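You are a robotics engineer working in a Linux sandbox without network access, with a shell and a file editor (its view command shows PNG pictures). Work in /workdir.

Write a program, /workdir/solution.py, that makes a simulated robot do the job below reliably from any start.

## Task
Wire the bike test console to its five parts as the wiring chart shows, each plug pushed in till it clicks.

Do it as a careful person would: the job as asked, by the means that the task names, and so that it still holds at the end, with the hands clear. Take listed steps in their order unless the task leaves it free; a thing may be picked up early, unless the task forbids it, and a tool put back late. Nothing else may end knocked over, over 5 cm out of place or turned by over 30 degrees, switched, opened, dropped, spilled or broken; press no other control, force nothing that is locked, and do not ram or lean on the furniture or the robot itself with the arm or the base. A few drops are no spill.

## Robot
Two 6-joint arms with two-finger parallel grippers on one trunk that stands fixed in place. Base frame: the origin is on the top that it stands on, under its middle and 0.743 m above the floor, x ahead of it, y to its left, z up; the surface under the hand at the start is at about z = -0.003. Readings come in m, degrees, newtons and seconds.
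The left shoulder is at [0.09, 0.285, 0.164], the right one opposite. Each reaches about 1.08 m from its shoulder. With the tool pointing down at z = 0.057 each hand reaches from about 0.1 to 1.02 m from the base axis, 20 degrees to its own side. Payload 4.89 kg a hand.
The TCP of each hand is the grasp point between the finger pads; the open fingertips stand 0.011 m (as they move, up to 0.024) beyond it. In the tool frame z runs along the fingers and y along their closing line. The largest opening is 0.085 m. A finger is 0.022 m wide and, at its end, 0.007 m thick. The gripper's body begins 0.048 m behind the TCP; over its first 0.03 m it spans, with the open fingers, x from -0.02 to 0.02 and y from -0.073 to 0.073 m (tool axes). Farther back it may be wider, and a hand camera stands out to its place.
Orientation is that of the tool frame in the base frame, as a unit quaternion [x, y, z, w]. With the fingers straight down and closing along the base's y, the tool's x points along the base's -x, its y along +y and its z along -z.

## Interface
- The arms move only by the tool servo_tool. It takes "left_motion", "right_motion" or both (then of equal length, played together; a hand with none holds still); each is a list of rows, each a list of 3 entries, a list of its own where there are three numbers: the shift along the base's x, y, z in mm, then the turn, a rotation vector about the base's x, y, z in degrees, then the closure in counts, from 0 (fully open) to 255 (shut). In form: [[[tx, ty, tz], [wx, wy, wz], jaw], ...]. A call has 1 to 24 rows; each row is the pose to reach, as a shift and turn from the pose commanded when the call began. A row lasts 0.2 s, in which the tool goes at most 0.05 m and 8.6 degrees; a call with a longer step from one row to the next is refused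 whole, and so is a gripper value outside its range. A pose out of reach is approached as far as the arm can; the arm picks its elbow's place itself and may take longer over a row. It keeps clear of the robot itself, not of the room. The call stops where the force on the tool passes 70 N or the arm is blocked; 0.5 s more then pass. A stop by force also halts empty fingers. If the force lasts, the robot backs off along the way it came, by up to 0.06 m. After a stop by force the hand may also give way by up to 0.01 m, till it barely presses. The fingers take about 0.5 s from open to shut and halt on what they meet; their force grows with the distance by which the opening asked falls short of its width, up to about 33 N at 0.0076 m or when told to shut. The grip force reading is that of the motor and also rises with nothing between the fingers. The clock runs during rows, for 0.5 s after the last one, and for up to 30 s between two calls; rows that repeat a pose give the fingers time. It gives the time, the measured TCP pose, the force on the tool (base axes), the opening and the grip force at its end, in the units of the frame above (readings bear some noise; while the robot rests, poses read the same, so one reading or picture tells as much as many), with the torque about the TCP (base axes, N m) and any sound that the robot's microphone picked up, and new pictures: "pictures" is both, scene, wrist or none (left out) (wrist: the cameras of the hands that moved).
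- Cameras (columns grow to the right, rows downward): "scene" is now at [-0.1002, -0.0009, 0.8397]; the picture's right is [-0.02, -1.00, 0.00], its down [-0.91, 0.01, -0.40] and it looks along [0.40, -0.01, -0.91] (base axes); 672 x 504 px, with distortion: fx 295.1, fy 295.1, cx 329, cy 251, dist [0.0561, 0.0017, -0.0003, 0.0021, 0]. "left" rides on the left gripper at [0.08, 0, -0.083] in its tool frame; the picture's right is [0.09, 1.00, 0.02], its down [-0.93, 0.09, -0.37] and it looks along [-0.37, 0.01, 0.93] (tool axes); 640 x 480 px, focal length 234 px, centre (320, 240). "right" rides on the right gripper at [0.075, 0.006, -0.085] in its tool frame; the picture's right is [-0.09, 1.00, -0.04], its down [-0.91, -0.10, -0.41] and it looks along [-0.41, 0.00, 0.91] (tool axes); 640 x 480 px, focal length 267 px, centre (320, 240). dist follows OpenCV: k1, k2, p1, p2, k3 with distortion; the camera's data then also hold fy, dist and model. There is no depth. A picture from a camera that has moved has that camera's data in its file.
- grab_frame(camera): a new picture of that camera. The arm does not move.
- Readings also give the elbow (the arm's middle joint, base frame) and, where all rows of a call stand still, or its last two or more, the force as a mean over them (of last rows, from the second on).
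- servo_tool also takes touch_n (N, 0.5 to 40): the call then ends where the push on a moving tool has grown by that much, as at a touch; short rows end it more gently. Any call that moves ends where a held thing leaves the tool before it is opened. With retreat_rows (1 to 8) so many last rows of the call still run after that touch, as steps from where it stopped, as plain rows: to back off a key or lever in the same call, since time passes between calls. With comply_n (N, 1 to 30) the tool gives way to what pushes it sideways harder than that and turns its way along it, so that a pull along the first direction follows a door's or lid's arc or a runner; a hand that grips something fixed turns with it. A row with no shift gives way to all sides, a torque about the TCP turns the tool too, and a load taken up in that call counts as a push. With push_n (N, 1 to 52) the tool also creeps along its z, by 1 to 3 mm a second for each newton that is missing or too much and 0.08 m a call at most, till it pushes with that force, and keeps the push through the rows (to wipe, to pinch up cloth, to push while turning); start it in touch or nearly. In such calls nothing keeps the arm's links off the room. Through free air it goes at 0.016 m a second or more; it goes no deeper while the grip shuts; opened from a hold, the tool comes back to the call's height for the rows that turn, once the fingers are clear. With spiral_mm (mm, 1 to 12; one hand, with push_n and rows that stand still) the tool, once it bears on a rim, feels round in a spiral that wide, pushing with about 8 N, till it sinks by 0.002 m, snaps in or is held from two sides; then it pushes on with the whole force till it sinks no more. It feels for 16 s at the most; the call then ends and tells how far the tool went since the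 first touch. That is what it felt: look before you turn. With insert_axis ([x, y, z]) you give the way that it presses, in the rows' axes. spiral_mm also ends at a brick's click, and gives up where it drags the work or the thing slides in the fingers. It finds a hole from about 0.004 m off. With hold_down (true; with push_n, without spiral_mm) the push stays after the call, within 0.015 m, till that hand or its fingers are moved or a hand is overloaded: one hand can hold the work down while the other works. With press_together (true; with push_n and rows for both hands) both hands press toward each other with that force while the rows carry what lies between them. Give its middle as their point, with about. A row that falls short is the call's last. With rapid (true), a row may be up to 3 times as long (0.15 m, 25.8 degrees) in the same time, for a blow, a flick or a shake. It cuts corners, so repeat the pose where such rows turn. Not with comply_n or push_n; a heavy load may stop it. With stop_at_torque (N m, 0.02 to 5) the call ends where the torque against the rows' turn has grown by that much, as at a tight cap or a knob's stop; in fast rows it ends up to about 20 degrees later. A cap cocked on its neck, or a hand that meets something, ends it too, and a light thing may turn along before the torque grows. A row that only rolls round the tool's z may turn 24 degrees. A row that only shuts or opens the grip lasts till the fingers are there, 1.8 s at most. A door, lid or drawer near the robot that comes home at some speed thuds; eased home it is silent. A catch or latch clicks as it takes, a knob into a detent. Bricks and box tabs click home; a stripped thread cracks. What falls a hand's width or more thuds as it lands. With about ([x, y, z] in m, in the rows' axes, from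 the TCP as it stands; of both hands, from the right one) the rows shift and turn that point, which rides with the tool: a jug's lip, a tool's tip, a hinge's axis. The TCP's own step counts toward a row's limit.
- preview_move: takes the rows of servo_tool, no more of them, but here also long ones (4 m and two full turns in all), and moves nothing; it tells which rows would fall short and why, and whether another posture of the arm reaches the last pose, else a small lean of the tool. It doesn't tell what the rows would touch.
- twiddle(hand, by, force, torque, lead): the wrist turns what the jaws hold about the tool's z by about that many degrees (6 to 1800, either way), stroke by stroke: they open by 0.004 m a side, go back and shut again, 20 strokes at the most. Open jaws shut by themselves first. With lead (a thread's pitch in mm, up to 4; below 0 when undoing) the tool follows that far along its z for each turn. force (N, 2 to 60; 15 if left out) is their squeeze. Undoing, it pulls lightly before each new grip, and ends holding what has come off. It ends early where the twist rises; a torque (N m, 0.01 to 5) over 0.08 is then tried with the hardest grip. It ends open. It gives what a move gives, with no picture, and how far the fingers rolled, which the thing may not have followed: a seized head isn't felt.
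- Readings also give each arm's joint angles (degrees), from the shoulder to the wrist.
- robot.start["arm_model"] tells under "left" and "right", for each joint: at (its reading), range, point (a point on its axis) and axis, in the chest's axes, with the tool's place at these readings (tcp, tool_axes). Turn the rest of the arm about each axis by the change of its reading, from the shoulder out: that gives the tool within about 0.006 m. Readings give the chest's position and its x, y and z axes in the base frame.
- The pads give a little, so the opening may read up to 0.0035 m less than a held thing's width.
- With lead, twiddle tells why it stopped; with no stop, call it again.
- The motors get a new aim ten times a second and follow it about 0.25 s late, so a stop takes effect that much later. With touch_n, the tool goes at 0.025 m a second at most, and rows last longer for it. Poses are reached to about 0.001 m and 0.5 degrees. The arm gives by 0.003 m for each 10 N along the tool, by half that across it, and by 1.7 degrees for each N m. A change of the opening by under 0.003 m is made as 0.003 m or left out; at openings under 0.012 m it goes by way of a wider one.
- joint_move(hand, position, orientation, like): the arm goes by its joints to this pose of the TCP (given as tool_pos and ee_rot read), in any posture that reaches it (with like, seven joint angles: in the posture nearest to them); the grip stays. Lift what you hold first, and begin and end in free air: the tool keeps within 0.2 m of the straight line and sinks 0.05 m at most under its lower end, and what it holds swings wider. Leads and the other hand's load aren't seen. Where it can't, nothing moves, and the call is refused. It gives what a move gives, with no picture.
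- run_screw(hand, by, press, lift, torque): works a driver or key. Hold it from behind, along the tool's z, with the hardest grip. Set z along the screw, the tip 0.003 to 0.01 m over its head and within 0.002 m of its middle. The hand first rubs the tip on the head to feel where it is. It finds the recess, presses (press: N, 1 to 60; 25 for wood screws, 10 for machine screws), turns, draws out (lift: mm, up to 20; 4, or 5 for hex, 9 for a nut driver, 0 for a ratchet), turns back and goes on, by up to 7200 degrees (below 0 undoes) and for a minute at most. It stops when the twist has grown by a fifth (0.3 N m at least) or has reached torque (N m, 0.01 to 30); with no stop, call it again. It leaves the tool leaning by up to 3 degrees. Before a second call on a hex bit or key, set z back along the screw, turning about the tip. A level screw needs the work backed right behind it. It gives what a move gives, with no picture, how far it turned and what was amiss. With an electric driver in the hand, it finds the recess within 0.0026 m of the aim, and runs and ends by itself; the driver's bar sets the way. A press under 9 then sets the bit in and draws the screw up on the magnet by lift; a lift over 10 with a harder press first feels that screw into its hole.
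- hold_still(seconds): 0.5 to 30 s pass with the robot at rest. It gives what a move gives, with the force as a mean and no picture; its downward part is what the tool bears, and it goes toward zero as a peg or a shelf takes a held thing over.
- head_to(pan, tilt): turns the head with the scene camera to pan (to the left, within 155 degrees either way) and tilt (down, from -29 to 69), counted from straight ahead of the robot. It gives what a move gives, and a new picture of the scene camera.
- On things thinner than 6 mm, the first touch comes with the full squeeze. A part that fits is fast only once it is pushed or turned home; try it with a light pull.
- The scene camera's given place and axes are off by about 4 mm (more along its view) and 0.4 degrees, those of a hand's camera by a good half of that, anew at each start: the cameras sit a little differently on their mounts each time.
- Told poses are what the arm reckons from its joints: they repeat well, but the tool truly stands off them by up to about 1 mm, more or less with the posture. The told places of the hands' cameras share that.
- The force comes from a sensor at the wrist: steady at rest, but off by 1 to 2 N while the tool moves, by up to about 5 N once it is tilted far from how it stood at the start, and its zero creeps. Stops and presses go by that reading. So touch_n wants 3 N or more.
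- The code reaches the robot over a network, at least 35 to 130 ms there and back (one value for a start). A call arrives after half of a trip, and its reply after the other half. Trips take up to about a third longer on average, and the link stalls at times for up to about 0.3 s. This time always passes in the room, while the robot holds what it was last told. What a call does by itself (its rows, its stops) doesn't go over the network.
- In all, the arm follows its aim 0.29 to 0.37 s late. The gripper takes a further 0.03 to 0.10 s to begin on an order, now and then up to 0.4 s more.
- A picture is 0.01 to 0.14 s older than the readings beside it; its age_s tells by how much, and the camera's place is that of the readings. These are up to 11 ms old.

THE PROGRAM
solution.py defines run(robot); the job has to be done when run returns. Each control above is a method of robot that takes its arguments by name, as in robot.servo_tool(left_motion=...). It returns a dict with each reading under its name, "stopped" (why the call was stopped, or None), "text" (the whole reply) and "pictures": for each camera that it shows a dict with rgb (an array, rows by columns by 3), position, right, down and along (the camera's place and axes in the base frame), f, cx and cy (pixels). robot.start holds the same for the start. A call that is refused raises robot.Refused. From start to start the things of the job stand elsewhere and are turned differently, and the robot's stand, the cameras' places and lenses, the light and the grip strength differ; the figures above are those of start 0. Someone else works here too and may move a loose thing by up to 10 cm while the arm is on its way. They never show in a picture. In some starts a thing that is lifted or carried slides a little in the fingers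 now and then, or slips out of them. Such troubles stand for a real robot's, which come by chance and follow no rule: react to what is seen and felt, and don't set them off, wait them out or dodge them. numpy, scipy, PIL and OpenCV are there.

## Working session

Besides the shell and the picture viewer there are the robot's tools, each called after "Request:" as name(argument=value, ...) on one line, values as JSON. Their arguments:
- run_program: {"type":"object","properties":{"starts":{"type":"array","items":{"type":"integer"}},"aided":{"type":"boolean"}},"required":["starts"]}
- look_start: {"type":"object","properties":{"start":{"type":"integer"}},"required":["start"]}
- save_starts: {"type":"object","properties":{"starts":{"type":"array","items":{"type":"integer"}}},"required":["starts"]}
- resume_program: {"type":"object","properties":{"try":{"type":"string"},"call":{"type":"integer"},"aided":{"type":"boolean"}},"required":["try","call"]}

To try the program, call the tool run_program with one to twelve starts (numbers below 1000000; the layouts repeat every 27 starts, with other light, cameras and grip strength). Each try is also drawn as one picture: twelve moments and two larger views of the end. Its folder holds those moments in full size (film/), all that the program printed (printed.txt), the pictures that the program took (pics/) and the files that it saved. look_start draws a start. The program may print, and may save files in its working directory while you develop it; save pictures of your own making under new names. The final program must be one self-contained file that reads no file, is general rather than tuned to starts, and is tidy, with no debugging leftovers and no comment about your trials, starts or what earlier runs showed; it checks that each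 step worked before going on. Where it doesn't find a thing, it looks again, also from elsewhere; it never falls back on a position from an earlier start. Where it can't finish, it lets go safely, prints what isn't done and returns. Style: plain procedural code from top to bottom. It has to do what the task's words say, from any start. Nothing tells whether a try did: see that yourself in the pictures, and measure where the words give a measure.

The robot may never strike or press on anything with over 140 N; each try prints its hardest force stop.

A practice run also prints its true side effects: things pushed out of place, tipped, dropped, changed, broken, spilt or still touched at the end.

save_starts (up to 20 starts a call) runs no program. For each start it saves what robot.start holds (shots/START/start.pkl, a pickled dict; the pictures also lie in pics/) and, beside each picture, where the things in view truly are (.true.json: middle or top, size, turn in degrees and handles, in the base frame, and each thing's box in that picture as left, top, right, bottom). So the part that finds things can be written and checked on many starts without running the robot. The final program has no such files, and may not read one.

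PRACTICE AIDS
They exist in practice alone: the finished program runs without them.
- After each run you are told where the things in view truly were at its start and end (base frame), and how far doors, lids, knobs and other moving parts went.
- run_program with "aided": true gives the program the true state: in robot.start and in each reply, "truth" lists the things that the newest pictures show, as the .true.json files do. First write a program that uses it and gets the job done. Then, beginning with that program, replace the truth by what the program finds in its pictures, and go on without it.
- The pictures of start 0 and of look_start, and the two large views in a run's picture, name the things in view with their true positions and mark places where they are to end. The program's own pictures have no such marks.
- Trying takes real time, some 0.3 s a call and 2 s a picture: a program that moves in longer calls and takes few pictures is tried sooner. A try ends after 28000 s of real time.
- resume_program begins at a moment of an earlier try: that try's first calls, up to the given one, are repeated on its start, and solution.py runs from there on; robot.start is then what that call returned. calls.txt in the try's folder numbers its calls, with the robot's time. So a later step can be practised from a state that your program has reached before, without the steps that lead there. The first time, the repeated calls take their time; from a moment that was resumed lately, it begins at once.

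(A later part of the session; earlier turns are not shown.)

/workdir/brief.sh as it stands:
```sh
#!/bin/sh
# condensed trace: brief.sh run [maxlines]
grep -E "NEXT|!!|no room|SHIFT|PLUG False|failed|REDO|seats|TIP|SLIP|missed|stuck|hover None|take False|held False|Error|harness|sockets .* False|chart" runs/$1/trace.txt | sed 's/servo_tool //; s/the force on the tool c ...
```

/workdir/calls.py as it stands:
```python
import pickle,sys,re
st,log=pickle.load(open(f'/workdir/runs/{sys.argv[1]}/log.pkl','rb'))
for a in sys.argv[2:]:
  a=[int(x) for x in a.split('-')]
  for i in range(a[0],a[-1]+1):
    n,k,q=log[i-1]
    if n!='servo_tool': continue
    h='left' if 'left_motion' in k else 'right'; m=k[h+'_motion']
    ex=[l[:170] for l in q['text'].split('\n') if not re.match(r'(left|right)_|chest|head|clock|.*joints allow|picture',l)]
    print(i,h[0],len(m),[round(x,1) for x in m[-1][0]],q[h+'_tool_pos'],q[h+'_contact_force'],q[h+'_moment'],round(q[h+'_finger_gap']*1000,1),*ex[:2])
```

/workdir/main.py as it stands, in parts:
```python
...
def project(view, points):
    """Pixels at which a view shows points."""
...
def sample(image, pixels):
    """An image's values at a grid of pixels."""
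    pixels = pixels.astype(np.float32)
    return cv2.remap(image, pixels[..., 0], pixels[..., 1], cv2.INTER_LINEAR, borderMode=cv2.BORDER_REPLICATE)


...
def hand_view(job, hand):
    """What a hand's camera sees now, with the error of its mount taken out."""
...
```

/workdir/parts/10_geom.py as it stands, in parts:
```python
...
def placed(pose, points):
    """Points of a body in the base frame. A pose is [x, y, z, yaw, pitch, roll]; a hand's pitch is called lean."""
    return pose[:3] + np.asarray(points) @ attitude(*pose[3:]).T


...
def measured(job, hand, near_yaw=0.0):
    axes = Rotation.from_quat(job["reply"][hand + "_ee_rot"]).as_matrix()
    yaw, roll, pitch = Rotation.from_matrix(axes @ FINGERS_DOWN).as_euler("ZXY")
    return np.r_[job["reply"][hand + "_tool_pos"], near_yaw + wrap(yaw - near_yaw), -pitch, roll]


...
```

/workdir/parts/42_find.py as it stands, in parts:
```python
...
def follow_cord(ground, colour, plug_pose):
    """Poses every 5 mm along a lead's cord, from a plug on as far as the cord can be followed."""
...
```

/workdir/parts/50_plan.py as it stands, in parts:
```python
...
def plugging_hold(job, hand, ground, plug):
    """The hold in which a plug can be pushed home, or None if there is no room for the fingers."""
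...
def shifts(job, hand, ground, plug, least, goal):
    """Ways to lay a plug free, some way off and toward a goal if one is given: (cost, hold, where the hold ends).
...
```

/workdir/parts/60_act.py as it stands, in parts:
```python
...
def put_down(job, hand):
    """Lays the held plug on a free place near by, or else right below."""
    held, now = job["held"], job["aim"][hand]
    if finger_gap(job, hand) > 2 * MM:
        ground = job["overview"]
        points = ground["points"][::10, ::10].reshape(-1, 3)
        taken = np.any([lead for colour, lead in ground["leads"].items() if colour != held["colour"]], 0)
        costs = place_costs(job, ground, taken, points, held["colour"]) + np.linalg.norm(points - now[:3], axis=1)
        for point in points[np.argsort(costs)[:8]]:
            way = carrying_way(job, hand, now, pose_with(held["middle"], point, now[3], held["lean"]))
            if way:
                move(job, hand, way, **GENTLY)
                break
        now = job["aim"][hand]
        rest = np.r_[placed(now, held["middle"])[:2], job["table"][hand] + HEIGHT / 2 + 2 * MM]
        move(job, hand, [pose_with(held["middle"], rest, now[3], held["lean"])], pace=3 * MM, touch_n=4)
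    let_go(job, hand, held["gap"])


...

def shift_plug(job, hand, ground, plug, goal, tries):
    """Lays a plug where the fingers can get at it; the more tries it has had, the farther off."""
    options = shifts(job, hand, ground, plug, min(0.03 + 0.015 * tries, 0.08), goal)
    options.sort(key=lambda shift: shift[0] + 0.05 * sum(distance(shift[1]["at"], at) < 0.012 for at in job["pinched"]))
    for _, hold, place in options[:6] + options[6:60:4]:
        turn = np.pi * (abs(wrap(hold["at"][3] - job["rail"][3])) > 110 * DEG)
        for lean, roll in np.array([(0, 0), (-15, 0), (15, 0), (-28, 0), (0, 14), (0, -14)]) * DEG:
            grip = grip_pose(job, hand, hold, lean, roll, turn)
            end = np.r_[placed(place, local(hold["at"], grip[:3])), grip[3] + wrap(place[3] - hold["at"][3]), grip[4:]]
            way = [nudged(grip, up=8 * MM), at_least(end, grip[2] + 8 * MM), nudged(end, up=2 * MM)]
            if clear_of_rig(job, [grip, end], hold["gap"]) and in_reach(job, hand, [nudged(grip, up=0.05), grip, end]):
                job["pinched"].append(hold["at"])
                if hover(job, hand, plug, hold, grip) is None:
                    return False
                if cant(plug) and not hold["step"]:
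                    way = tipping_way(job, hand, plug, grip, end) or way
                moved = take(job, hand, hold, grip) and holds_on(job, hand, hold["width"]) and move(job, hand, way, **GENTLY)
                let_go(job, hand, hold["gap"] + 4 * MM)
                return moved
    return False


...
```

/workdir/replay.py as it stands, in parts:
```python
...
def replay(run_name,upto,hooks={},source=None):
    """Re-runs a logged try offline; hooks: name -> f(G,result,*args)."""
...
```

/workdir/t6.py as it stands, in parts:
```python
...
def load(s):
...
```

```bash
cd /workdir && ./brief.sh 013_start0 400 | tail -n +50 | cut -c1-110 | head -70
```

```text
[533 t784]   no room [  9.9  -0.0 -17.0]
[540 t791]   !! stopped in row 8 (left hand): touch
[540 t793]     take False lean 0 step 4 w/gap/tips [ 3.5 14.0  0.5] read 14.4
[543 t800]   SHIFT False  to [-152, 140, -84]
[548 t804] NEXT blue [-124, 122, -71] -> 1 left  0.7
[550 t810]   no room [ 11.4 -28.9  10.4]
[553 t810]   SHIFT False  to [-155, 79, 0]
[558 t814] NEXT white [-82, -140, -4] -> 9 left  0.0
[568 t830]   !! stopped in row 8 (left hand): touch
[568 t832]     take False lean 0 step 0 w/gap/tips [13.1 19.1  5.5] read 19.2
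[571 t840]   SHIFT False  to [-84, -142, 2]
[576 t844] NEXT white [-86, -112, 4] -> 4 left  0.0
[585 t855]   !! stopped in row 8 (left hand): touch
[585 t858]     take False lean 0 step 0 w/gap/tips [13.1 19.1  5.5] read 19.5
[588 t866]   SHIFT False  to [-86, -116, 4]
[593 t869] NEXT blue [-124, 124, -71] -> 1 right  0.7
[595 t876]   no room [ 10.2 -29.6  10.5]
[598 t876]   SHIFT False  to [-153, 79, 0]
[603 t881] NEXT white [-86, -112, 4] -> 4 right  0.0
[611 t892]   !! stopped in row 8 (right hand): touch
[611 t894]     take False lean 8 step 0 w/gap/tips [13.1 19.1  1.0] read 19.2
[614 t902]     pick_up failed (array([ 0.7, -0.1,  0.1,  0.3, -0.5,  0.0]), np.float64(0.6509479827601183))
[629 t905] NEXT white [-82, -138, 4] -> 9 right  0.0
[647 t917]   !! stopped in row 8 (right hand): touch
[647 t919]     take False lean 8 step 0 w/gap/tips [13.1 19.1  1.0] read 19.2
[650 t927]     pick_up failed (array([ 0.7, -0.1,  0.1,  0.3, -0.5,  0.0]), np.float64(0.6509479827601183))
[655 t930] NEXT blue [-124, 124, -71] -> 1 left  0.7
[657 t936]   no room [ 11.6 -28.4   9.7]
[660 t936]   SHIFT False  to [-154, 80, 0]
[665 t940] NEXT blue [-122, 174, -161] -> 1 left  12.4
[668 t948]   no room [ 10.7 -28.3   9.3]
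[671 t948]   SHIFT False  to [-154, 80, 0]
[673 t955] seats left {6: 0.1}
[679 t963]   !! None ['heard: pop']
[701 t1017] REDO blue
[702 t1021] seats left {0: 1.1, 2: 1.0, 3: 0.6}
[704 t1027] seats left {5: 0.6, 6: -0.0}
[706 t1034] seats right {7: 0.6, 8: 0.5}
[719 t1037] NEXT blue [-154, 296, 34] -> 1 right  0.7
[752 t1088]     push stuck  -10.9/1 -9.8/6 -9.8/13 -9.7/19 -9.5/27 -9.4/32 -10.1/30 -7.2/33 -8.1/30 -8.3/29 -8
[757 t1096]   !! stopped in row 17 (right hand): touch
[760 t1108]   PLUG False
[765 t1112] NEXT blue [-122, 74, -19] -> 1 left  0.0
[767 t1118]   no room [12.7 22.3 28.0]
[776 t1126]   !! stopped in row 13 (left hand): touch
[779 t1137]   SHIFT False  to [-112, 30, -25]
[784 t1140] NEXT blue [-130, 64, -41] -> 1 left  0.0
[786 t1147]   no room [12.1 20.7 31.6]
[795 t1155]   !! stopped in row 17 (left hand): touch
[798 t1167]   SHIFT False  to [-160, 12, -66]
[803 t1171] NEXT blue [-146, 68, -49] -> 1 left  0.0
[805 t1177]   no room [11.8 18.9 25.4]
[814 t1186]   !! stopped in row 17 (left hand): touch
[817 t1198]   SHIFT False  to [-179, 16, -79]
[822 t1201] NEXT blue [-164, 64, -94] -> 1 left  0.0
[838 t1231]     push missed  -13.7/6 -13.4/13 side [-0.5 -0.3] [0.8 1.6]
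[842 t1235]     push missed  -13.8/5 -13.5/11 side [-0.2 -0.5] [-1.6  1.4]
[846 t1239]     push missed  -13.8/4 -13.6/12 side [ 0.0 -0.6] [-1.8  0.6]
[850 t1244]     push missed  -13.7/5 -13.5/13 side [-0.0 -0.4] [0.6 3.2]
[854 t1248]     push missed  -13.5/7 -13.3/13 side [ 0.4 -0.7] [0.8 1.6]
[858 t1252]     push missed  -13.7/3 -13.5/13 side [ 0.2 -0.3] [1.3 3.3]
[862 t1256]     push missed  -13.8/3 -13.6/11 side [ 0.4 -0.4] [-2.0  1.3]
[867 t1263]   !! stopped in row 20 (left hand): touch
[870 t1276]   PLUG False
[872 t1282] seats left {6: 0.4}
[878 t1290]   !! None ['heard: pop']
[900 t1343] REDO blue
[901 t1347] seats left {0: 1.1, 2: 0.6, 3: 0.4}
[903 t1354] seats left {5: 0.5, 6: 0.1}
[905 t1360] seats right {7: 0.6, 8: 0.6}
```

```bash
cd /workdir && cat pics.py | head -30; python3 pics.py 013_start0 2 1 99 101 104 141; python3 calls.py 013_start0 142-143 231-232 539-540 567-568 584-585 26-28 | cut -c1-150
```

```text
import sys,pickle,cv2,numpy as np
# usage: pics.py run cols scale n|a-b ...   (call numbers as in trace.txt)
st,log=pickle.load(open(f'runs/{sys.argv[1]}/log.pkl','rb')); cols,sc=int(sys.argv[2]),float(sys.argv[3]); ims=[]
for a in sys.argv[4:]:
    a=[int(x) for x in a.split('-')]
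    for n in range(a[0],min(len(log),a[-1])+1):
        for c,p in log[n-1][2]['pictures'].items():
            im=cv2.imdecode(p['rgb'],1)[...,::-1]
            im=im[150:420,155:515] if c=='scene' else im[::-1,::-1]
            im=cv2.resize(im,(int(640*sc),int(480*sc)),interpolation=cv2.INTER_CUBIC if sc>=1 or c=='scene' else cv2.INTER_AREA); cv2.putText(im,f'{n} {c}',(4,14),0,0.5,(0,255,255),1); ims.append(im)
while len(ims)%cols: ims.append(ims[0]*0)
cv2.imwrite('view/a.png',np.vstack([np.hstack(ims[i:i+cols]) for i in range(0,len(ims),cols)]))
142 r 4 [0.4, 0.3, -33.0] [0.278, -0.096, 0.0457] [0.0, 0.3, 0.3] [-0.01, 0.01, -0.02] 19.2
143 r 8 [0.0, 0.0, -22.0] [0.2783, -0.0958, 0.029] [-0.5, 0.1, 0.6] [-0.01, -0.05, -0.04] 19.2 stopped in row 8 (right hand): the force on the tool ch
231 r 4 [0.9, -0.2, -33.0] [0.2782, -0.0953, 0.0461] [-0.4, 0.1, 0.0] [0.01, -0.06, -0.04] 19.2
232 r 8 [0.0, 0.0, -22.0] [0.2783, -0.096, 0.0291] [-0.9, -0.5, 0.0] [0.09, -0.09, 0.0] 19.2 stopped in row 8 (right hand): the force on the tool chan
539 l 4 [0.0, 0.0, -33.0] [0.2705, 0.1927, 0.0434] [-0.4, 0.6, 1.0] [-0.12, -0.05, 0.01] 14.4
540 l 8 [0.0, 0.0, -22.0] [0.2713, 0.1925, 0.0265] [-0.2, 0.5, 2.3] [-0.12, -0.1, 0.01] 14.4 stopped in row 8 (left hand): the force on the tool chang
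567 l 4 [0.0, 0.0, -33.0] [0.2828, -0.0974, 0.0481] [-0.8, 0.3, 0.7] [-0.06, -0.11, -0.01] 19.2
568 l 8 [0.0, 0.0, -22.0] [0.2829, -0.0976, 0.0278] [-0.4, 0.6, 1.0] [-0.12, -0.01, 0.02] 19.2 stopped in row 8 (left hand): the force on the tool cha
584 l 4 [0.0, 0.0, -33.0] [0.2859, -0.0715, 0.0486] [-0.2, 0.4, 1.0] [-0.1, -0.02, 0.0] 19.5
585 l 8 [0.0, 0.0, -22.0] [0.2858, -0.0716, 0.0281] [-0.5, 0.5, 1.3] [-0.13, -0.05, 0.04] 19.5 stopped in row 8 (left hand): the force on the tool cha
26 l 4 [-0.3, 0.1, -33.0] [0.3251, 0.2973, 0.0451] [-0.1, -0.2, 0.5] [0.0, 0.01, 0.01] 24.3
27 l 8 [0.0, 0.0, -22.0] [0.3255, 0.2972, 0.023] [0.0, -0.4, 0.3] [0.01, 0.03, -0.01] 24.3
28 l 1 [0.0, 0.0, 0.0] [0.3255, 0.2972, 0.023] [0.2, -0.6, 0.4] [0.04, 0.05, -0.01] 13.1
```

View /workdir/view/a.png

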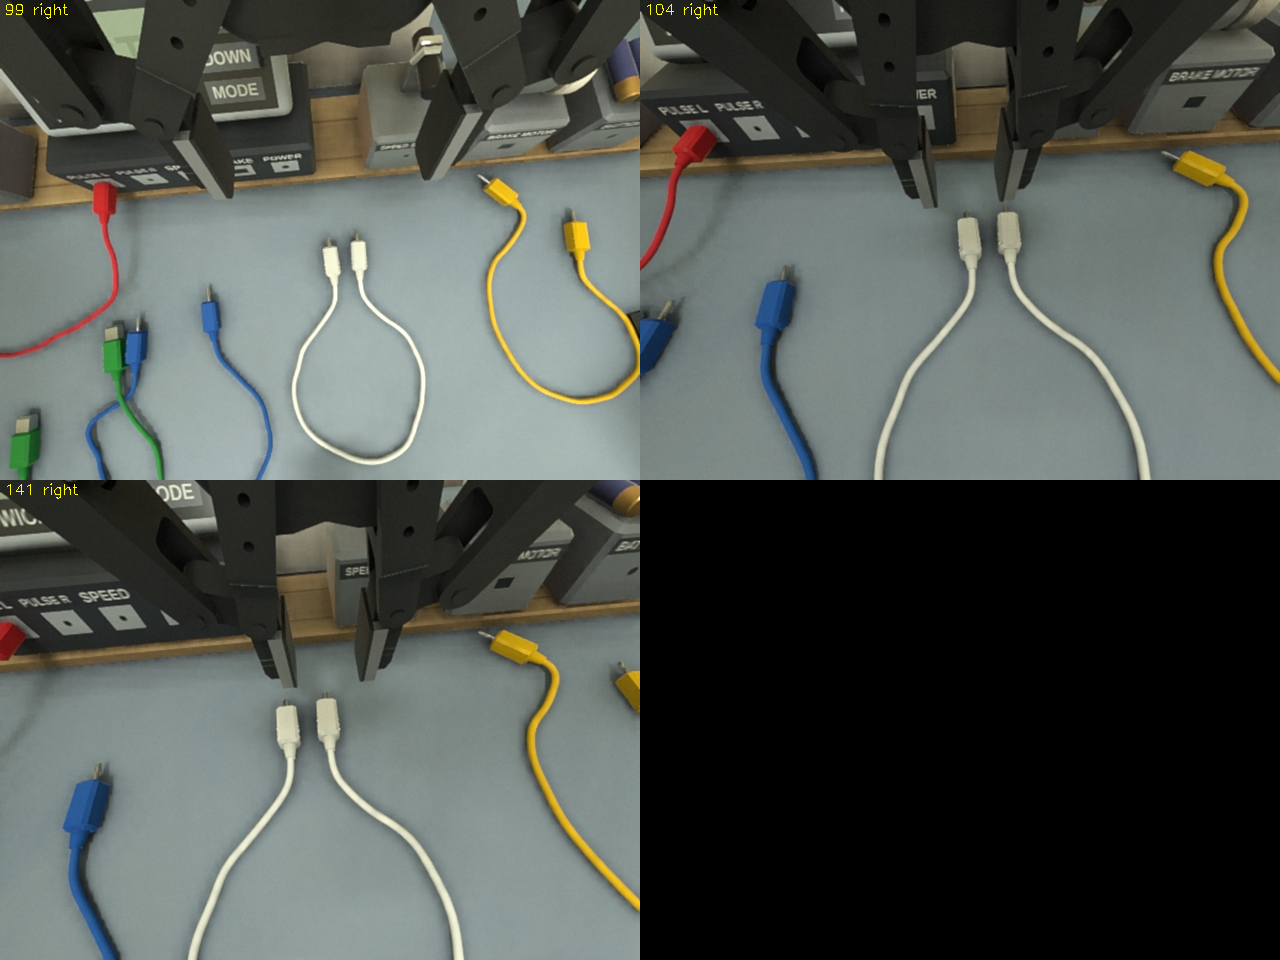

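```bash
cd /workdir && grep -h "take " runs/01[0-3]*/trace.txt | sed 's/.*take/take/' | sed 's/ read.*//' | sort | uniq -c | sort -k1,1nr | head -40
cat > t23.py <<'E'
import pickle,cv2,numpy as np,main as M
st,log=pickle.load(open('runs/013_start0/log.pkl','rb'))
ims=[]
for n in (99,104):
    q=log[n-1][2]; p=dict(q['pictures']['right']); p['rgb']=cv2.imdecode(p['rgb'],1)
    job={'reply':dict(q,pictures={'right':p}),'mount':{'right':np.r_[2.1e-3,-.4e-3,-3.3e-3,0,0,0]}}
    v=M.hand_view(job,'right'); pose=M.measured(job,'right'); g=q['right_finger_gap']
    tip=np.interp(g,[0,.03,.085],[.024,.0225,.0107])
    S=6; im=cv2.resize((255*(p['rgb'][...,::-1]/255.)**0.5).astype(np.uint8),None,fx=S,fy=S,interpolation=cv2.INTER_CUBIC)
    for s in (1,-1):
      for th in (0,.0075,.015):
        for z in (0,.01,.02,.03):
            u=(M.project(v,M.placed(pose,[-.011 if th==0 else -.0075,s*(g/2+th),-tip+z]))+.5)*S
            cv2.circle(im,tuple(int(x) for x in u),2,(0,0,255) if th==0 else (0,255,255),-1)
    c=(M.project(v,M.placed(pose,[0,g/2,0]))*S).astype(int)
    ims.append(im[c[1]-330:c[1]+330,c[0]-300:c[0]+300][::-1,::-1])
cv2.imwrite('view/a.png',np.hstack(ims))
E
python3 t23.py
```

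```text
     11 take False lean 8 step 0 w/gap/tips [13.1 19.1  1.0]
      9 take True lean 8 step 0 w/gap/tips [13.1 24.1  1.0]
      6 take True lean 15 step 4 w/gap/tips [ 3.5 14.0  0.5]
      5 take False lean 0 step 0 w/gap/tips [13.1 19.1  1.0]
      4 take True lean 0 step 4 w/gap/tips [ 3.5 14.0  0.5]
      4 take True lean 15 step 0 w/gap/tips [13.1 24.1  1.0]
      4 take True lean 8 w/gap/tips [16.0 27.0  1.0]
      3 take True lean 0 step 10 w/gap/tips [ 3.5 14.0  0.5]
      3 take True lean 0 step 7 w/gap/tips [ 3.5 14.0  0.5]
      3 take True lean 0 step 8 w/gap/tips [ 3.5 14.0  0.5]
      2 take False lean 0 step 0 w/gap/tips [13.1 19.1  5.5]
      2 take True lean 0 step 15 w/gap/tips [ 3.5 14.0  0.5]
      2 take True lean 0 step 6 w/gap/tips [ 3.5 14.0  0.5]
      2 take True lean 16 step 0 w/gap/tips [13.1 24.8  1.0]
      2 take True lean 6 step 0 w/gap/tips [13.5 24.7  1.0]
      2 take True lean 8 step 0 w/gap/tips [16.0 22.0  4.6]
      2 take True lean 8 step 0 w/gap/tips [16.0 27.0  1.0]
      2 take True lean 8 w/gap/tips [13.5 23.5  1.0]
      2 take True lean 8 w/gap/tips [16.9 24.9  5.0]
      2 take True lean 8 w/gap/tips [16.9 27.9  1.0]
      2 take True lean 9 step 0 w/gap/tips [13.5 22.5 34.5]
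      1 take False lean 0 step 4 w/gap/tips [ 3.5 14.0  0.5]
      1 take False lean 8 w/gap/tips [16.9 24.9  5.0]
      1 take True lean -1 step 0 w/gap/tips [16.0 27.6  1.7]
      1 take True lean -15 step 24 w/gap/tips [ 3.5 14.0  0.5]
      1 take True lean -6 step 0 w/gap/tips [16.0 27.0  1.0]
      1 take True lean 0 step 0 w/gap/tips [13.1 19.1  1.0]
      1 take True lean 0 step 0 w/gap/tips [13.1 19.4 33.7]
      1 take True lean 0 step 0 w/gap/tips [13.1 19.8  1.0]
      1 take True lean 0 step 0 w/gap/tips [13.1 19.9  1.0]
      1 take True lean 0 step 0 w/gap/tips [13.1 20.3  1.0]
      1 take True lean 0 step 0 w/gap/tips [13.1 21.6 31.5]
      1 take True lean 0 step 0 w/gap/tips [13.1 22.2  4.2]
      1 take True lean 0 step 0 w/gap/tips [13.1 22.4  5.8]
      1 take True lean 0 step 0 w/gap/tips [13.1 22.6  4.7]
      1 take True lean 0 step 0 w/gap/tips [13.5 19.6 35.4]
      1 take True lean 0 step 0 w/gap/tips [13.5 19.7 33.1]
      1 take True lean 0 step 0 w/gap/tips [13.5 20.0 34.9]
      1 take True lean 0 step 0 w/gap/tips [16.0 22.1  1.0]
      1 take True lean 0 step 0 w/gap/tips [16.0 22.2  2.3]
```

View /workdir/view/a.png

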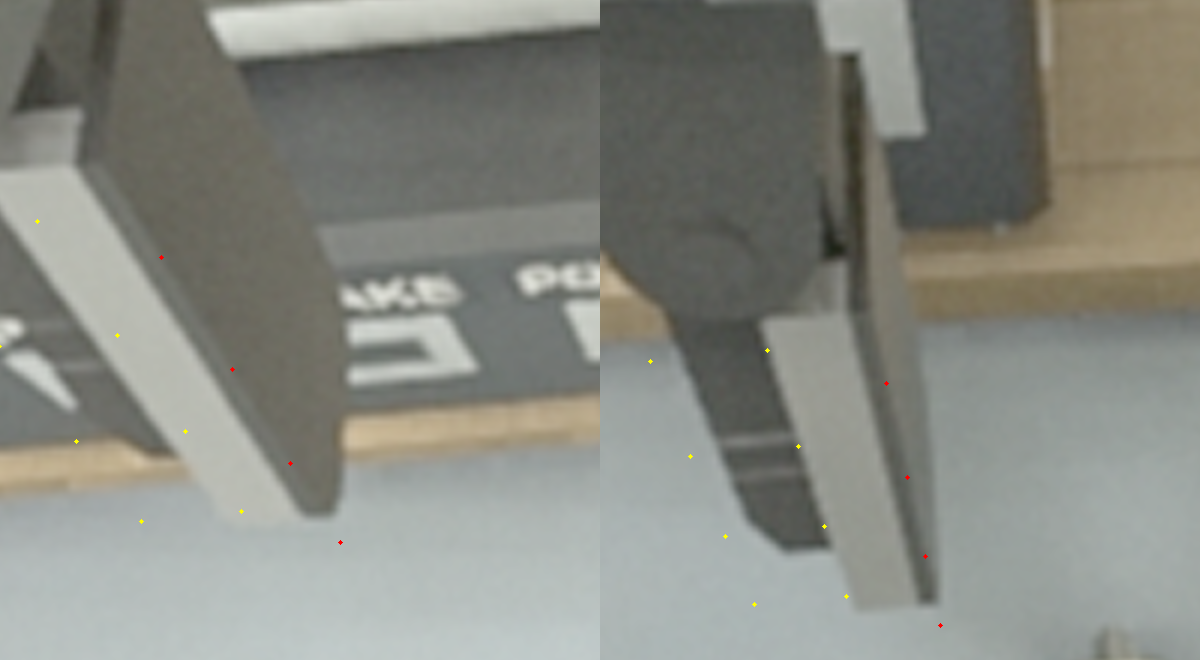

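```bash
cd /workdir && sed -n '/^\[381 /,/^\[468 /p' runs/013_start0/trace.txt | grep -v "push missed" | cut -c1-220; sed -n '/^\[719 /,/^\[765 /p' runs/013_start0/trace.txt | cut -c1-260;  sed -n '/^\[822 /,/^\[838 /p' runs/013_start0/trace.txt | cut -c1-220; python3 pics.py 013_start0 3 0.8 381-395 531-533
```

```text
[381 t549] NEXT green [-198, 64, 109] -> 3 left  1.5
[382 t553]   look [('g', -198, 60, 110, 0.92)]
[387 t560]     hover [  6.7   0.0 -10.4] [0.83, 0.53, 0.51] err [-0.3 -0.5  0.3] tilt 90
[390 t565]     take True lean 8 step 0 w/gap/tips [16.0 22.0  4.6] read 16.3
[395 t578]     held True [ 0.0 -0.5  0.3] -> [-0.1  1.0  1.0] 0.62  err [-0.7 -1.3 -0.3] tilt 90 hole [ 0.0 -0.5]
[430 t624]   PLUG False
[435 t628] NEXT green [-78, -26, 26] -> 3 left  0.8
[436 t633]   look [('g', -78, -29, 27, 0.99)]
[441 t638]     hover [  9.7 -14.3  -0.0] [0.93, 0.85, 0.77] err [-0.2 -0.5 -0.3] tilt 78
[444 t643]     take True lean -6 step 0 w/gap/tips [16.0 27.0  1.0] read 16.0
[448 t650]     held True [ 0.1 -0.9  1.7] -> [ 0.3 -1.2  3.0] 0.64  err [ 0.9 -0.5  0.0] tilt 92 hole [ 0.0 -0.5]
[458 t660]     push clicked  -11.1/2 -9.4/6 -7.2/7 -6.4/10 -4.8/14 -2.3/15 -0.7/16* -0.4/25 -0.7/1 side [-0.5  0.3] [ 0.3 -3.2]
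[461 t668]   PLUG True
[468 t671] NEXT blue [-130, 10, 19] -> 6 left DRAW 1.2
[719 t1037] NEXT blue [-154, 296, 34] -> 1 right  0.7
[720 t1043]   look [('b', -156, 292, 29, 0.98)]
[725 t1048]     hover [ 5.7 -0.0  0.0] [0.97, 0.86, 0.63] err [1.8 0.4 0.1] tilt 90
[728 t1053]     take True lean 8 step 0 w/gap/tips [13.1 19.1  4.6] read 13.1
[733 t1069]     held True [0.7 1.9 6.1] -> [0.6 2.6 5.8] 0.48  err [ 3.8  0.4 -6.2] tilt 106 
[752 t1088]     push stuck  -10.9/1 -9.8/6 -9.8/13 -9.7/19 -9.5/27 -9.4/32 -10.1/30 -7.2/33 -8.1/30 -8.3/29 -8.3/30 -8.2/34 -5.7/35 -3.4/35 -0.4/35 2.7/33 7.3/28 7.3/4 side [ 2.0 -6.1] [1.6 2.0]
[757 t1096]   !! servo_tool stopped in row 17 (right hand): the force on the tool changed by as much as was asked; the commanded pose now lies on the row's line, as far along as  []
[760 t1108]   PLUG False
[765 t1112] NEXT blue [-122, 74, -19] -> 1 left  0.0
[822 t1201] NEXT blue [-164, 64, -94] -> 1 left  0.0
[823 t1206]   look [('b', -165, 60, -97, 0.72)]
[828 t1213]     hover [ 12.3  19.0 -27.0] [0.9, 0.85, 0.77] err [0.3 1.1 0.1] tilt 107
[831 t1218]     take True lean 27 step 0 w/gap/tips [13.1 21.6  4.6] read 13.6
[835 t1228]     held True [ 0.4 -3.0 -6.9] -> [-0.1 -2.1 -6.1] 0.69  err [-0.2 -0.9  2.5] tilt 82 hole [-0.2  0.0]
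[838 t1231]     push missed  -13.7/6 -13.4/13 side [-0.5 -0.3] [0.8 1.6]
```

View /workdir/view/a.png

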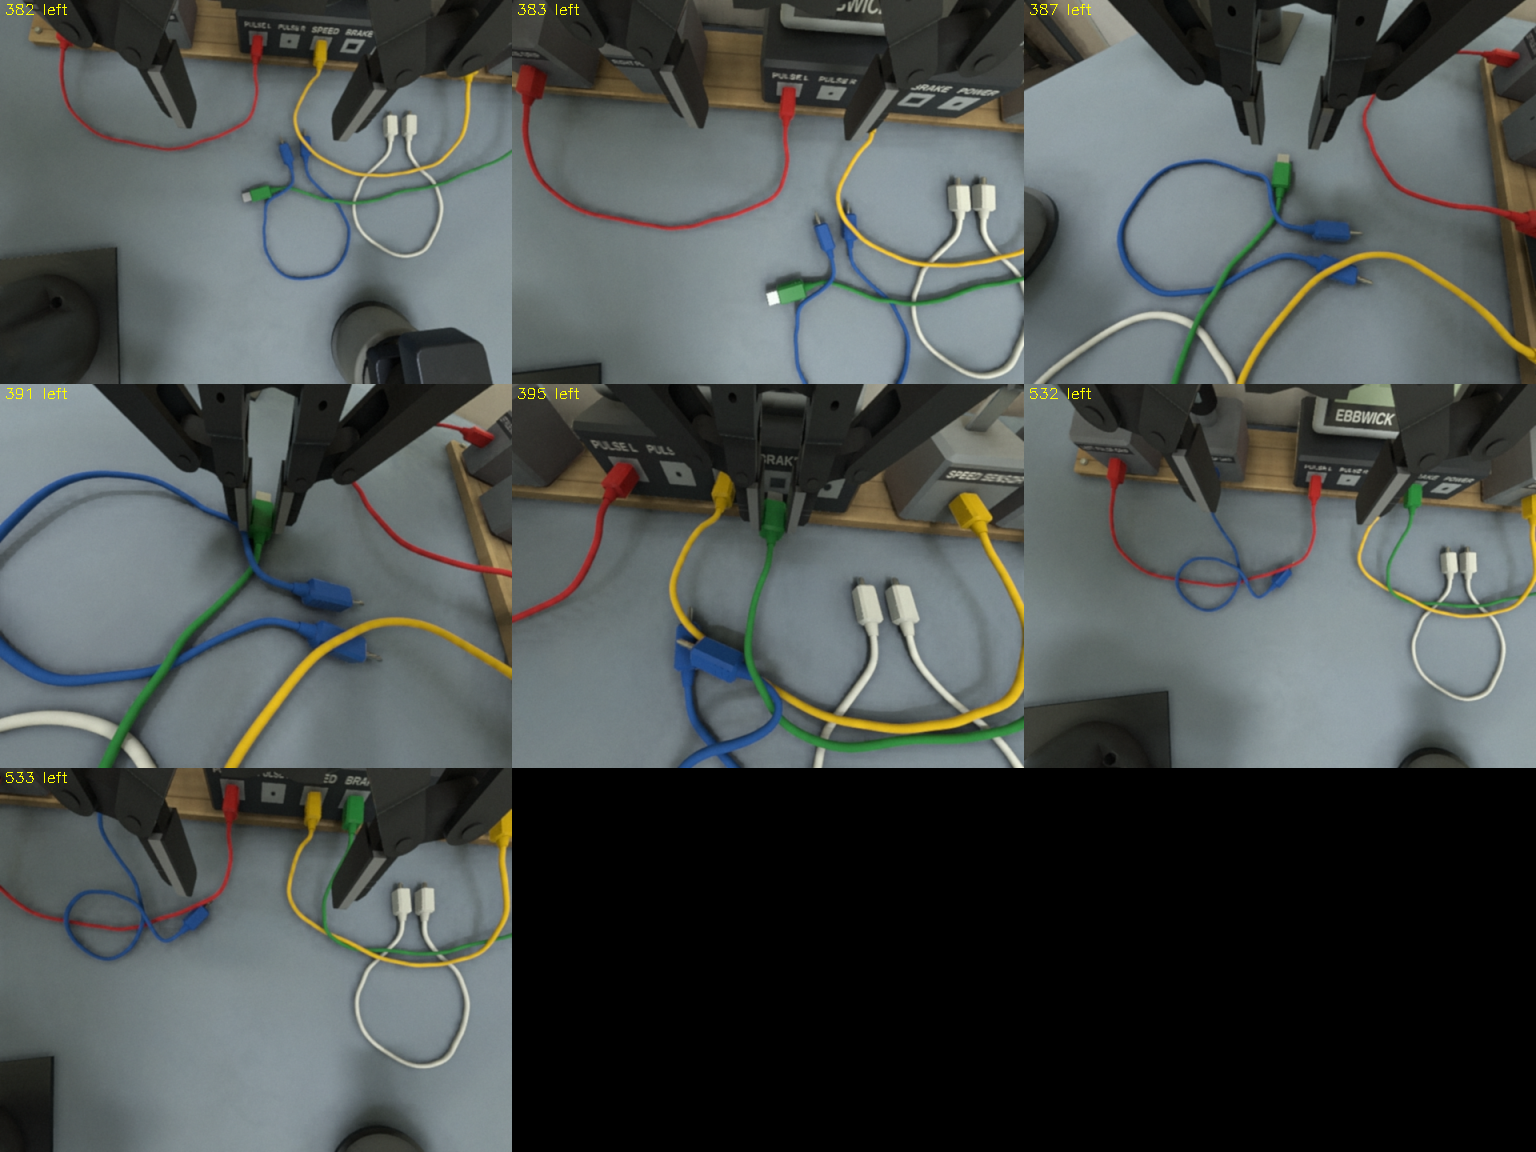

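```bash
cd /workdir && ./brief.sh 013_start4 100 | tail -n +45; python3 pics.py 013_start4 3 0.8 146 180 232 263-264 306-308 458
```

```text
[457 t690] NEXT green [-168, -54, 91] -> 3 right  3.6
[459 t697]   no room [ 7.1 -0.0 -0.0]
[472 t720]   SHIFT True  to [-251, -239, 68]
[477 t723] NEXT green [-204, -110, 84] -> 3 right  4.9
[522 t778] NEXT blue [-154, -104, -171] -> 6 left DRAW 1.2
[524 t787]   no room [ 5.1  0.0 -0.0]
[543 t810]   SHIFT True  to [-274, -125, -2]
[550 t814] NEXT blue [-220, -94, 39] -> 6 right DRAW 0.5
[594 t904] NEXT blue [-144, 110, -59] -> 1 left  0.7
[596 t911]   no room [ 5.2 -0.0  0.0]
[608 t931]   SHIFT True  to [-173, 114, -42]
[613 t934] NEXT blue [-150, 90, -51] -> 1 left  0.0
[641 t988] seats left {0: 0.5, 1: 0.4, 2: 0.4, 3: 0.1, 4: 1.2}
[643 t995] seats left {5: 0.4, 6: 0.5}
[645 t1002] seats right {7: 0.7, 8: 0.2, 9: 0.4}
```

View /workdir/view/a.png

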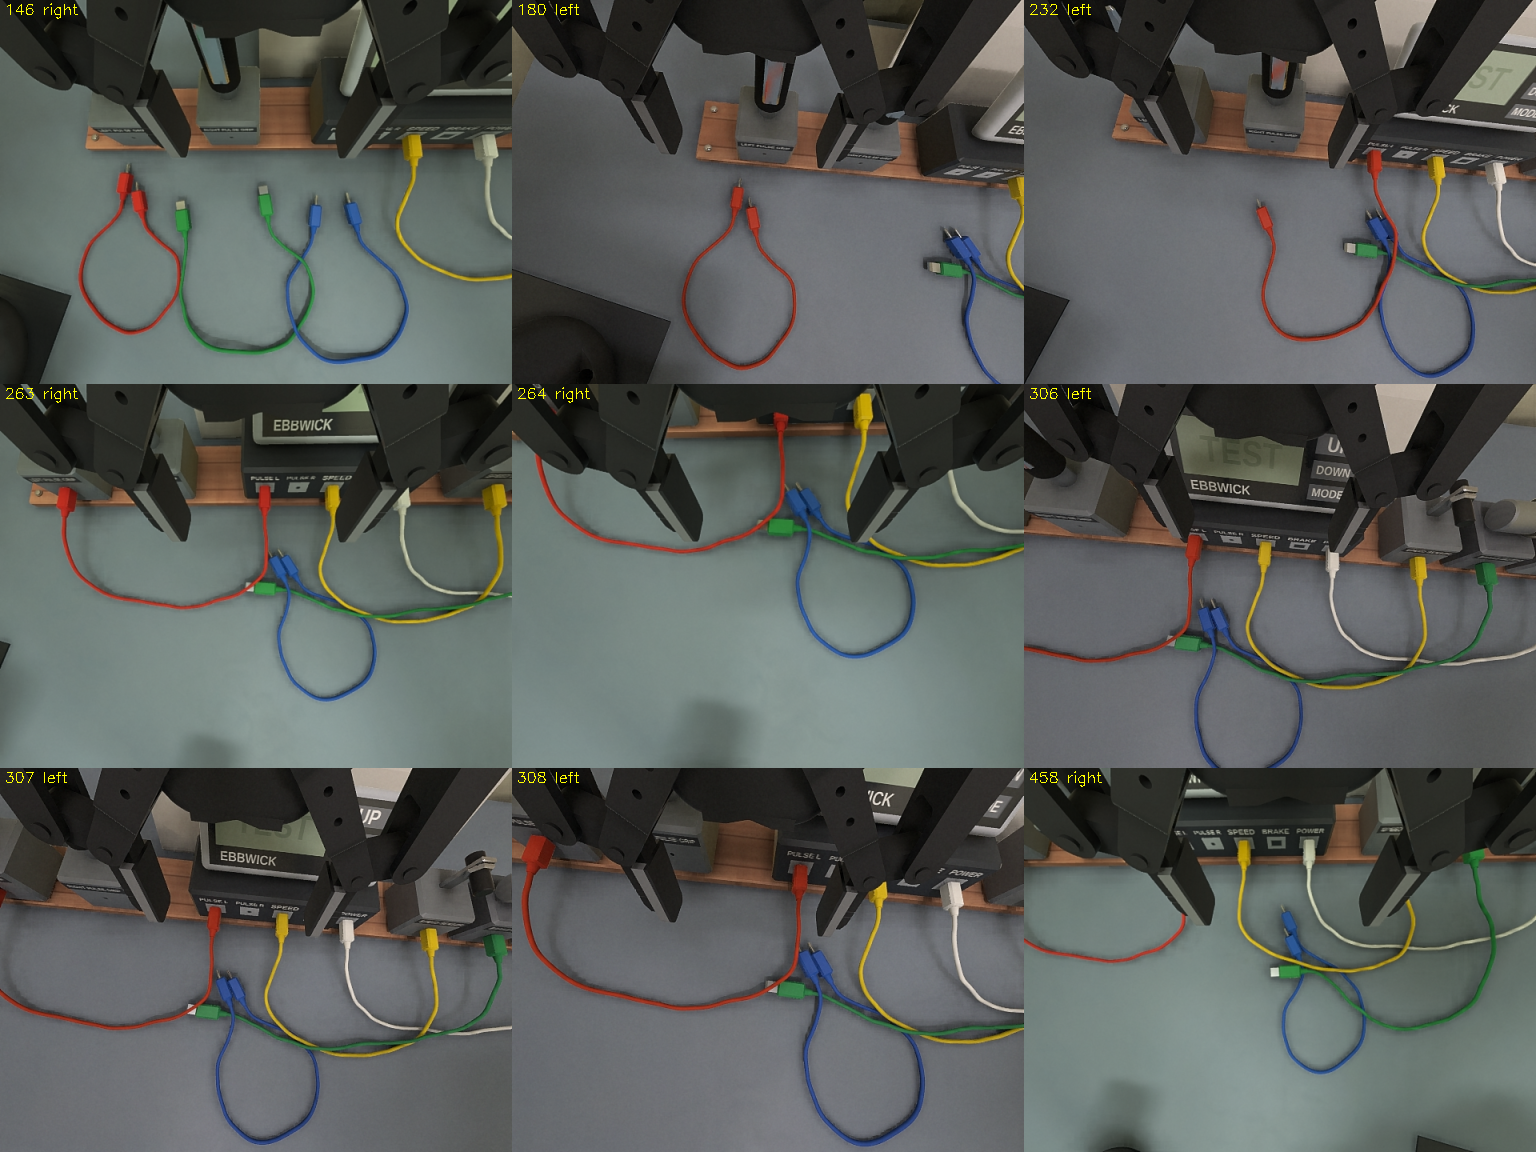

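```bash
cd /workdir && cat replay.py; cat t20.py | head -30; cat ed.py
```

```text
import pickle,sys,os
def replay(run_name,upto,hooks={},source=None):
    """Re-runs a logged try offline; hooks: name -> f(G,result,*args)."""
    G={}; exec(open(source or f'runs/{run_name}/solution.py').read(),G); G['_J']['echo']=False
    st,log=pickle.load(open(f'runs/{run_name}/log.pkl','rb')); cv2=G['cv2']
    class End(BaseException): pass
    class R:
        start=dict(st,pictures={}); Refused=type('Refused',(Exception,),{}); n=0
        def __getattr__(s,name):
            def call(**kw):
                if R.n>=min(upto,len(log)): raise End
                n,k,q=log[R.n]; R.n+=1
                if n!=name: print('diverged at',R.n,n,name); raise End
                G['_LOG'].append(log[R.n-1])
                if q.get('truth') and q['pictures']: G['_J']['truth']=q['truth']
                return dict(q,pictures={c:dict(p,rgb=cv2.imdecode(p['rgb'],1)) for c,p in q['pictures'].items()})
            return call
    for name,f in hooks.items():
        def mk(orig,f):
            def g(*a,**k): r=orig(*a,**k); f(G,r,*a); return r
            return g
        G[name]=mk(G[name],f)
    try: G['_run'](R())
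    except End: pass
    return G
from replay import *
import numpy as np
V=[];H=[]
small=lambda v:dict(v,rgb=v['rgb'].astype(np.uint8))
def fp(G,r,views,colour,scale,guess,spread,*a):
    n=len(G['_LOG'])
    if len(views)==3: V.append((run,n,[small(v) for v in views],colour,scale,r[0],min([t for t in G['_J']['truth'] if t['name']==colour+' plug'],key=lambda t:np.linalg.norm(r[0][:3]-t['centre']))))
    if len(a)==1 and (not H or H[-1][1]!=n): H.append((run,n,small(views[0]),colour,scale,r))
for run,upto in (('012_start4',950),('012_start1',450)): replay(run,upto,{'fit_plug':fp})
pickle.dump((V,H),open('view/fits12.pkl','wb')); print(len(V),len(H))
def sub(f,a,b,n=1):
    import glob
    f=glob.glob(f'/workdir/parts/{f}*.py')[0] if str(f).isdigit() else f
    s=open(f).read(); assert a in s,(f,a); open(f,'w').write(s.replace(a,b) if n==0 else s.replace(a,b,n))
```

```bash
cd /workdir && python3 - <<'E'
import pickle,numpy as np
st,log=pickle.load(open('runs/013_start4/log.pkl','rb'))
for i in list(range(265,268))+list(range(309,320)):
    n,k,q=log[i-1]; h='left' if 'left_motion' in k else 'right'; m=k[h+'_motion']
    print(i,n,h,len(m),np.round(m[-1][0]),np.round(m[-1][1]),str(q.get(h+' hand would fall short'))[:200])
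E
```

```text
265 preview_move right 2 [ 40.  -4. -84.] [ 21. -14.  84.] None
266 preview_move right 2 [166. -91. -50.] [  5. -22.  -0.] None
267 preview_move right 3 [135. -99. -22.] [  5. -22.  -0.] None
309 preview_move left 2 [  7. -82. -83.] [ 15. -26.  31.] None
310 preview_move left 2 [ 41.  97. -48.] [  7. -29.   0.] None
311 preview_move left 7 [-74. 327. -21.] [ 17. -25.  39.] row 7 (row 7: the arm would meet the robot's body; short by 0.045 m and 1.0 degrees; no clear posture reaches the last pose from here; it does with the tool turned by [-3.0, 15.0, 3.0] degrees about t
312 preview_move left 6 [-62. 279. -21.] [ 15. -27.  29.] row 6 (row 6: the arm would meet the robot's body; short by 0.009 m and 0.0 degrees; no clear posture reaches the last pose from here; it does with the tool turned by [-10.0, 11.0, 0.0] degrees about 
313 preview_move left 2 [ 10. -80. -84.] [ 12. -20.  31.] None
314 preview_move left 2 [ 46.  89. -51.] [ 29. -16.  -5.] None
315 preview_move left 7 [-127.  335.  -21.] [ 15. -19.  49.] row 7 (row 7: the arm would meet the robot's body; short by 0.061 m and 3.0 degrees; no clear posture reaches the last pose from here; it does with the tool turned by [13.0, 27.0, 4.0] degrees about t
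316 preview_move left 7 [-74. 327. -21.] [ 13. -20.  39.] row 7 (row 7: the arm would meet the robot's body; short by 0.022 m and 0.0 degrees; no clear posture reaches the last pose from here; it does with the tool turned by [-2.0, 15.0, 1.0] degrees about t
317 preview_move left 7 [-74. 327.  30.] [ 13. -20.  39.] None
318 preview_move left 5 [ 15.  82. -22.] [ 29. -16.  -5.] row 1 (row 1: the arm would meet the robot's body; short by 0.024 m and 3.0 degrees; another posture of the arm reaches the last pose)
319 preview_move left 5 [15. 82. 30.] [ 29. -16.  -5.] None
```

```bash
cd /workdir && cat > t24.py <<'E'
from replay import *
import numpy as np,sys,copy
S=[]
def sp(G,r,job,hand,ground,plug,goal,tries):
    n=len(G['_LOG']); j={k:copy.deepcopy(v) for k,v in job.items() if k not in('robot','surveys','overview','reply')}
    j['reply']={k:v for k,v in job['reply'].items() if k!='pictures'}
    g=dict(ground); 
    S.append((run,n,j,hand,g,plug,goal,tries,r))
for run,upto in (('013_start4',610),('013_start0',820)): replay(run,upto,{'shift_plug':sp})
keep=[s for s in S if (s[0][-1],s[1]) in [('4',267),('4',319),('4',472),('4',543),('4',608),('0',270),('0',322),('0',341),('0',484),('0',543),('0',553),('0',571),('0',779)]]
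pickle.dump(keep,open('view/shifts13.pkl','wb')); print([(s[0][-1],s[1]) for s in keep])
E
time python3 t24.py
cat > t25.py <<'E'
import pickle,numpy as np,cv2,main as M,sys
S=pickle.load(open(sys.argv[1] if len(sys.argv)>1 else 'view/shifts13.pkl','rb')); ims=[]
for run,n,job,hand,g,plug,goal,tries,r in S[:12]:
    plug['trail']=M.follow_cord(g,plug['colour'],plug['pose'])
    opts=M.shifts(job,hand,g,plug,0.03,goal); ph=M.plugging_hold(job,hand,g,plug)
    im=M.sample(g['view']['rgb'],M.project(g['view'],g['points'])).astype(np.uint8)[...,::-1].copy(); K=2
    im=cv2.resize(im,None,fx=K,fy=K)
    c=lambda p:tuple(int(x) for x in K*((np.asarray(p)[:3]-g['corner'])@g['axes']+.5))
    for t in plug['trail']: cv2.circle(im,c(t),1,(255,0,255),-1)
    for k,(cost,h,e) in enumerate(opts[:1]):
        for s in (1,-1):
            cv2.polylines(im,[np.array([c(M.placed(h['at'],[x,s*(h['gap']/2+y),0])) for x,y in((-.011,0),(.011,0),(.011,.0075),(-.011,.0075))])],True,(0,0,0),1)
        cv2.arrowedLine(im,c(h['at']),c(e),(255,255,0),1,tipLength=.1)
    u=np.array(c(plug['pose']))+[0,-40]; im=cv2.getRectSubPix(im,(400,400),tuple(map(float,u)))[::-1,::-1].copy()
    cv2.putText(im,f"{run[-2:]} {n} {len(opts)} {opts and round(float(opts[0][0]),2)} {'HOLD' if ph else ''}",(4,14),0,.5,(0,255,255),1); ims.append(im)
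while len(ims)%4: ims.append(ims[0]*0)
cv2.imwrite('view/a.png',np.vstack([np.hstack(ims[i:i+4]) for i in range(0,len(ims),4)]))
E
python3 t25.py
```

```text
[('4', 267), ('4', 319), ('4', 472), ('4', 543), ('4', 608), ('0', 270), ('0', 322), ('0', 341), ('0', 484), ('0', 543), ('0', 553), ('0', 571), ('0', 779)]
real	1m15.017s
user	1m17.005s
sys	0m1.294s
```

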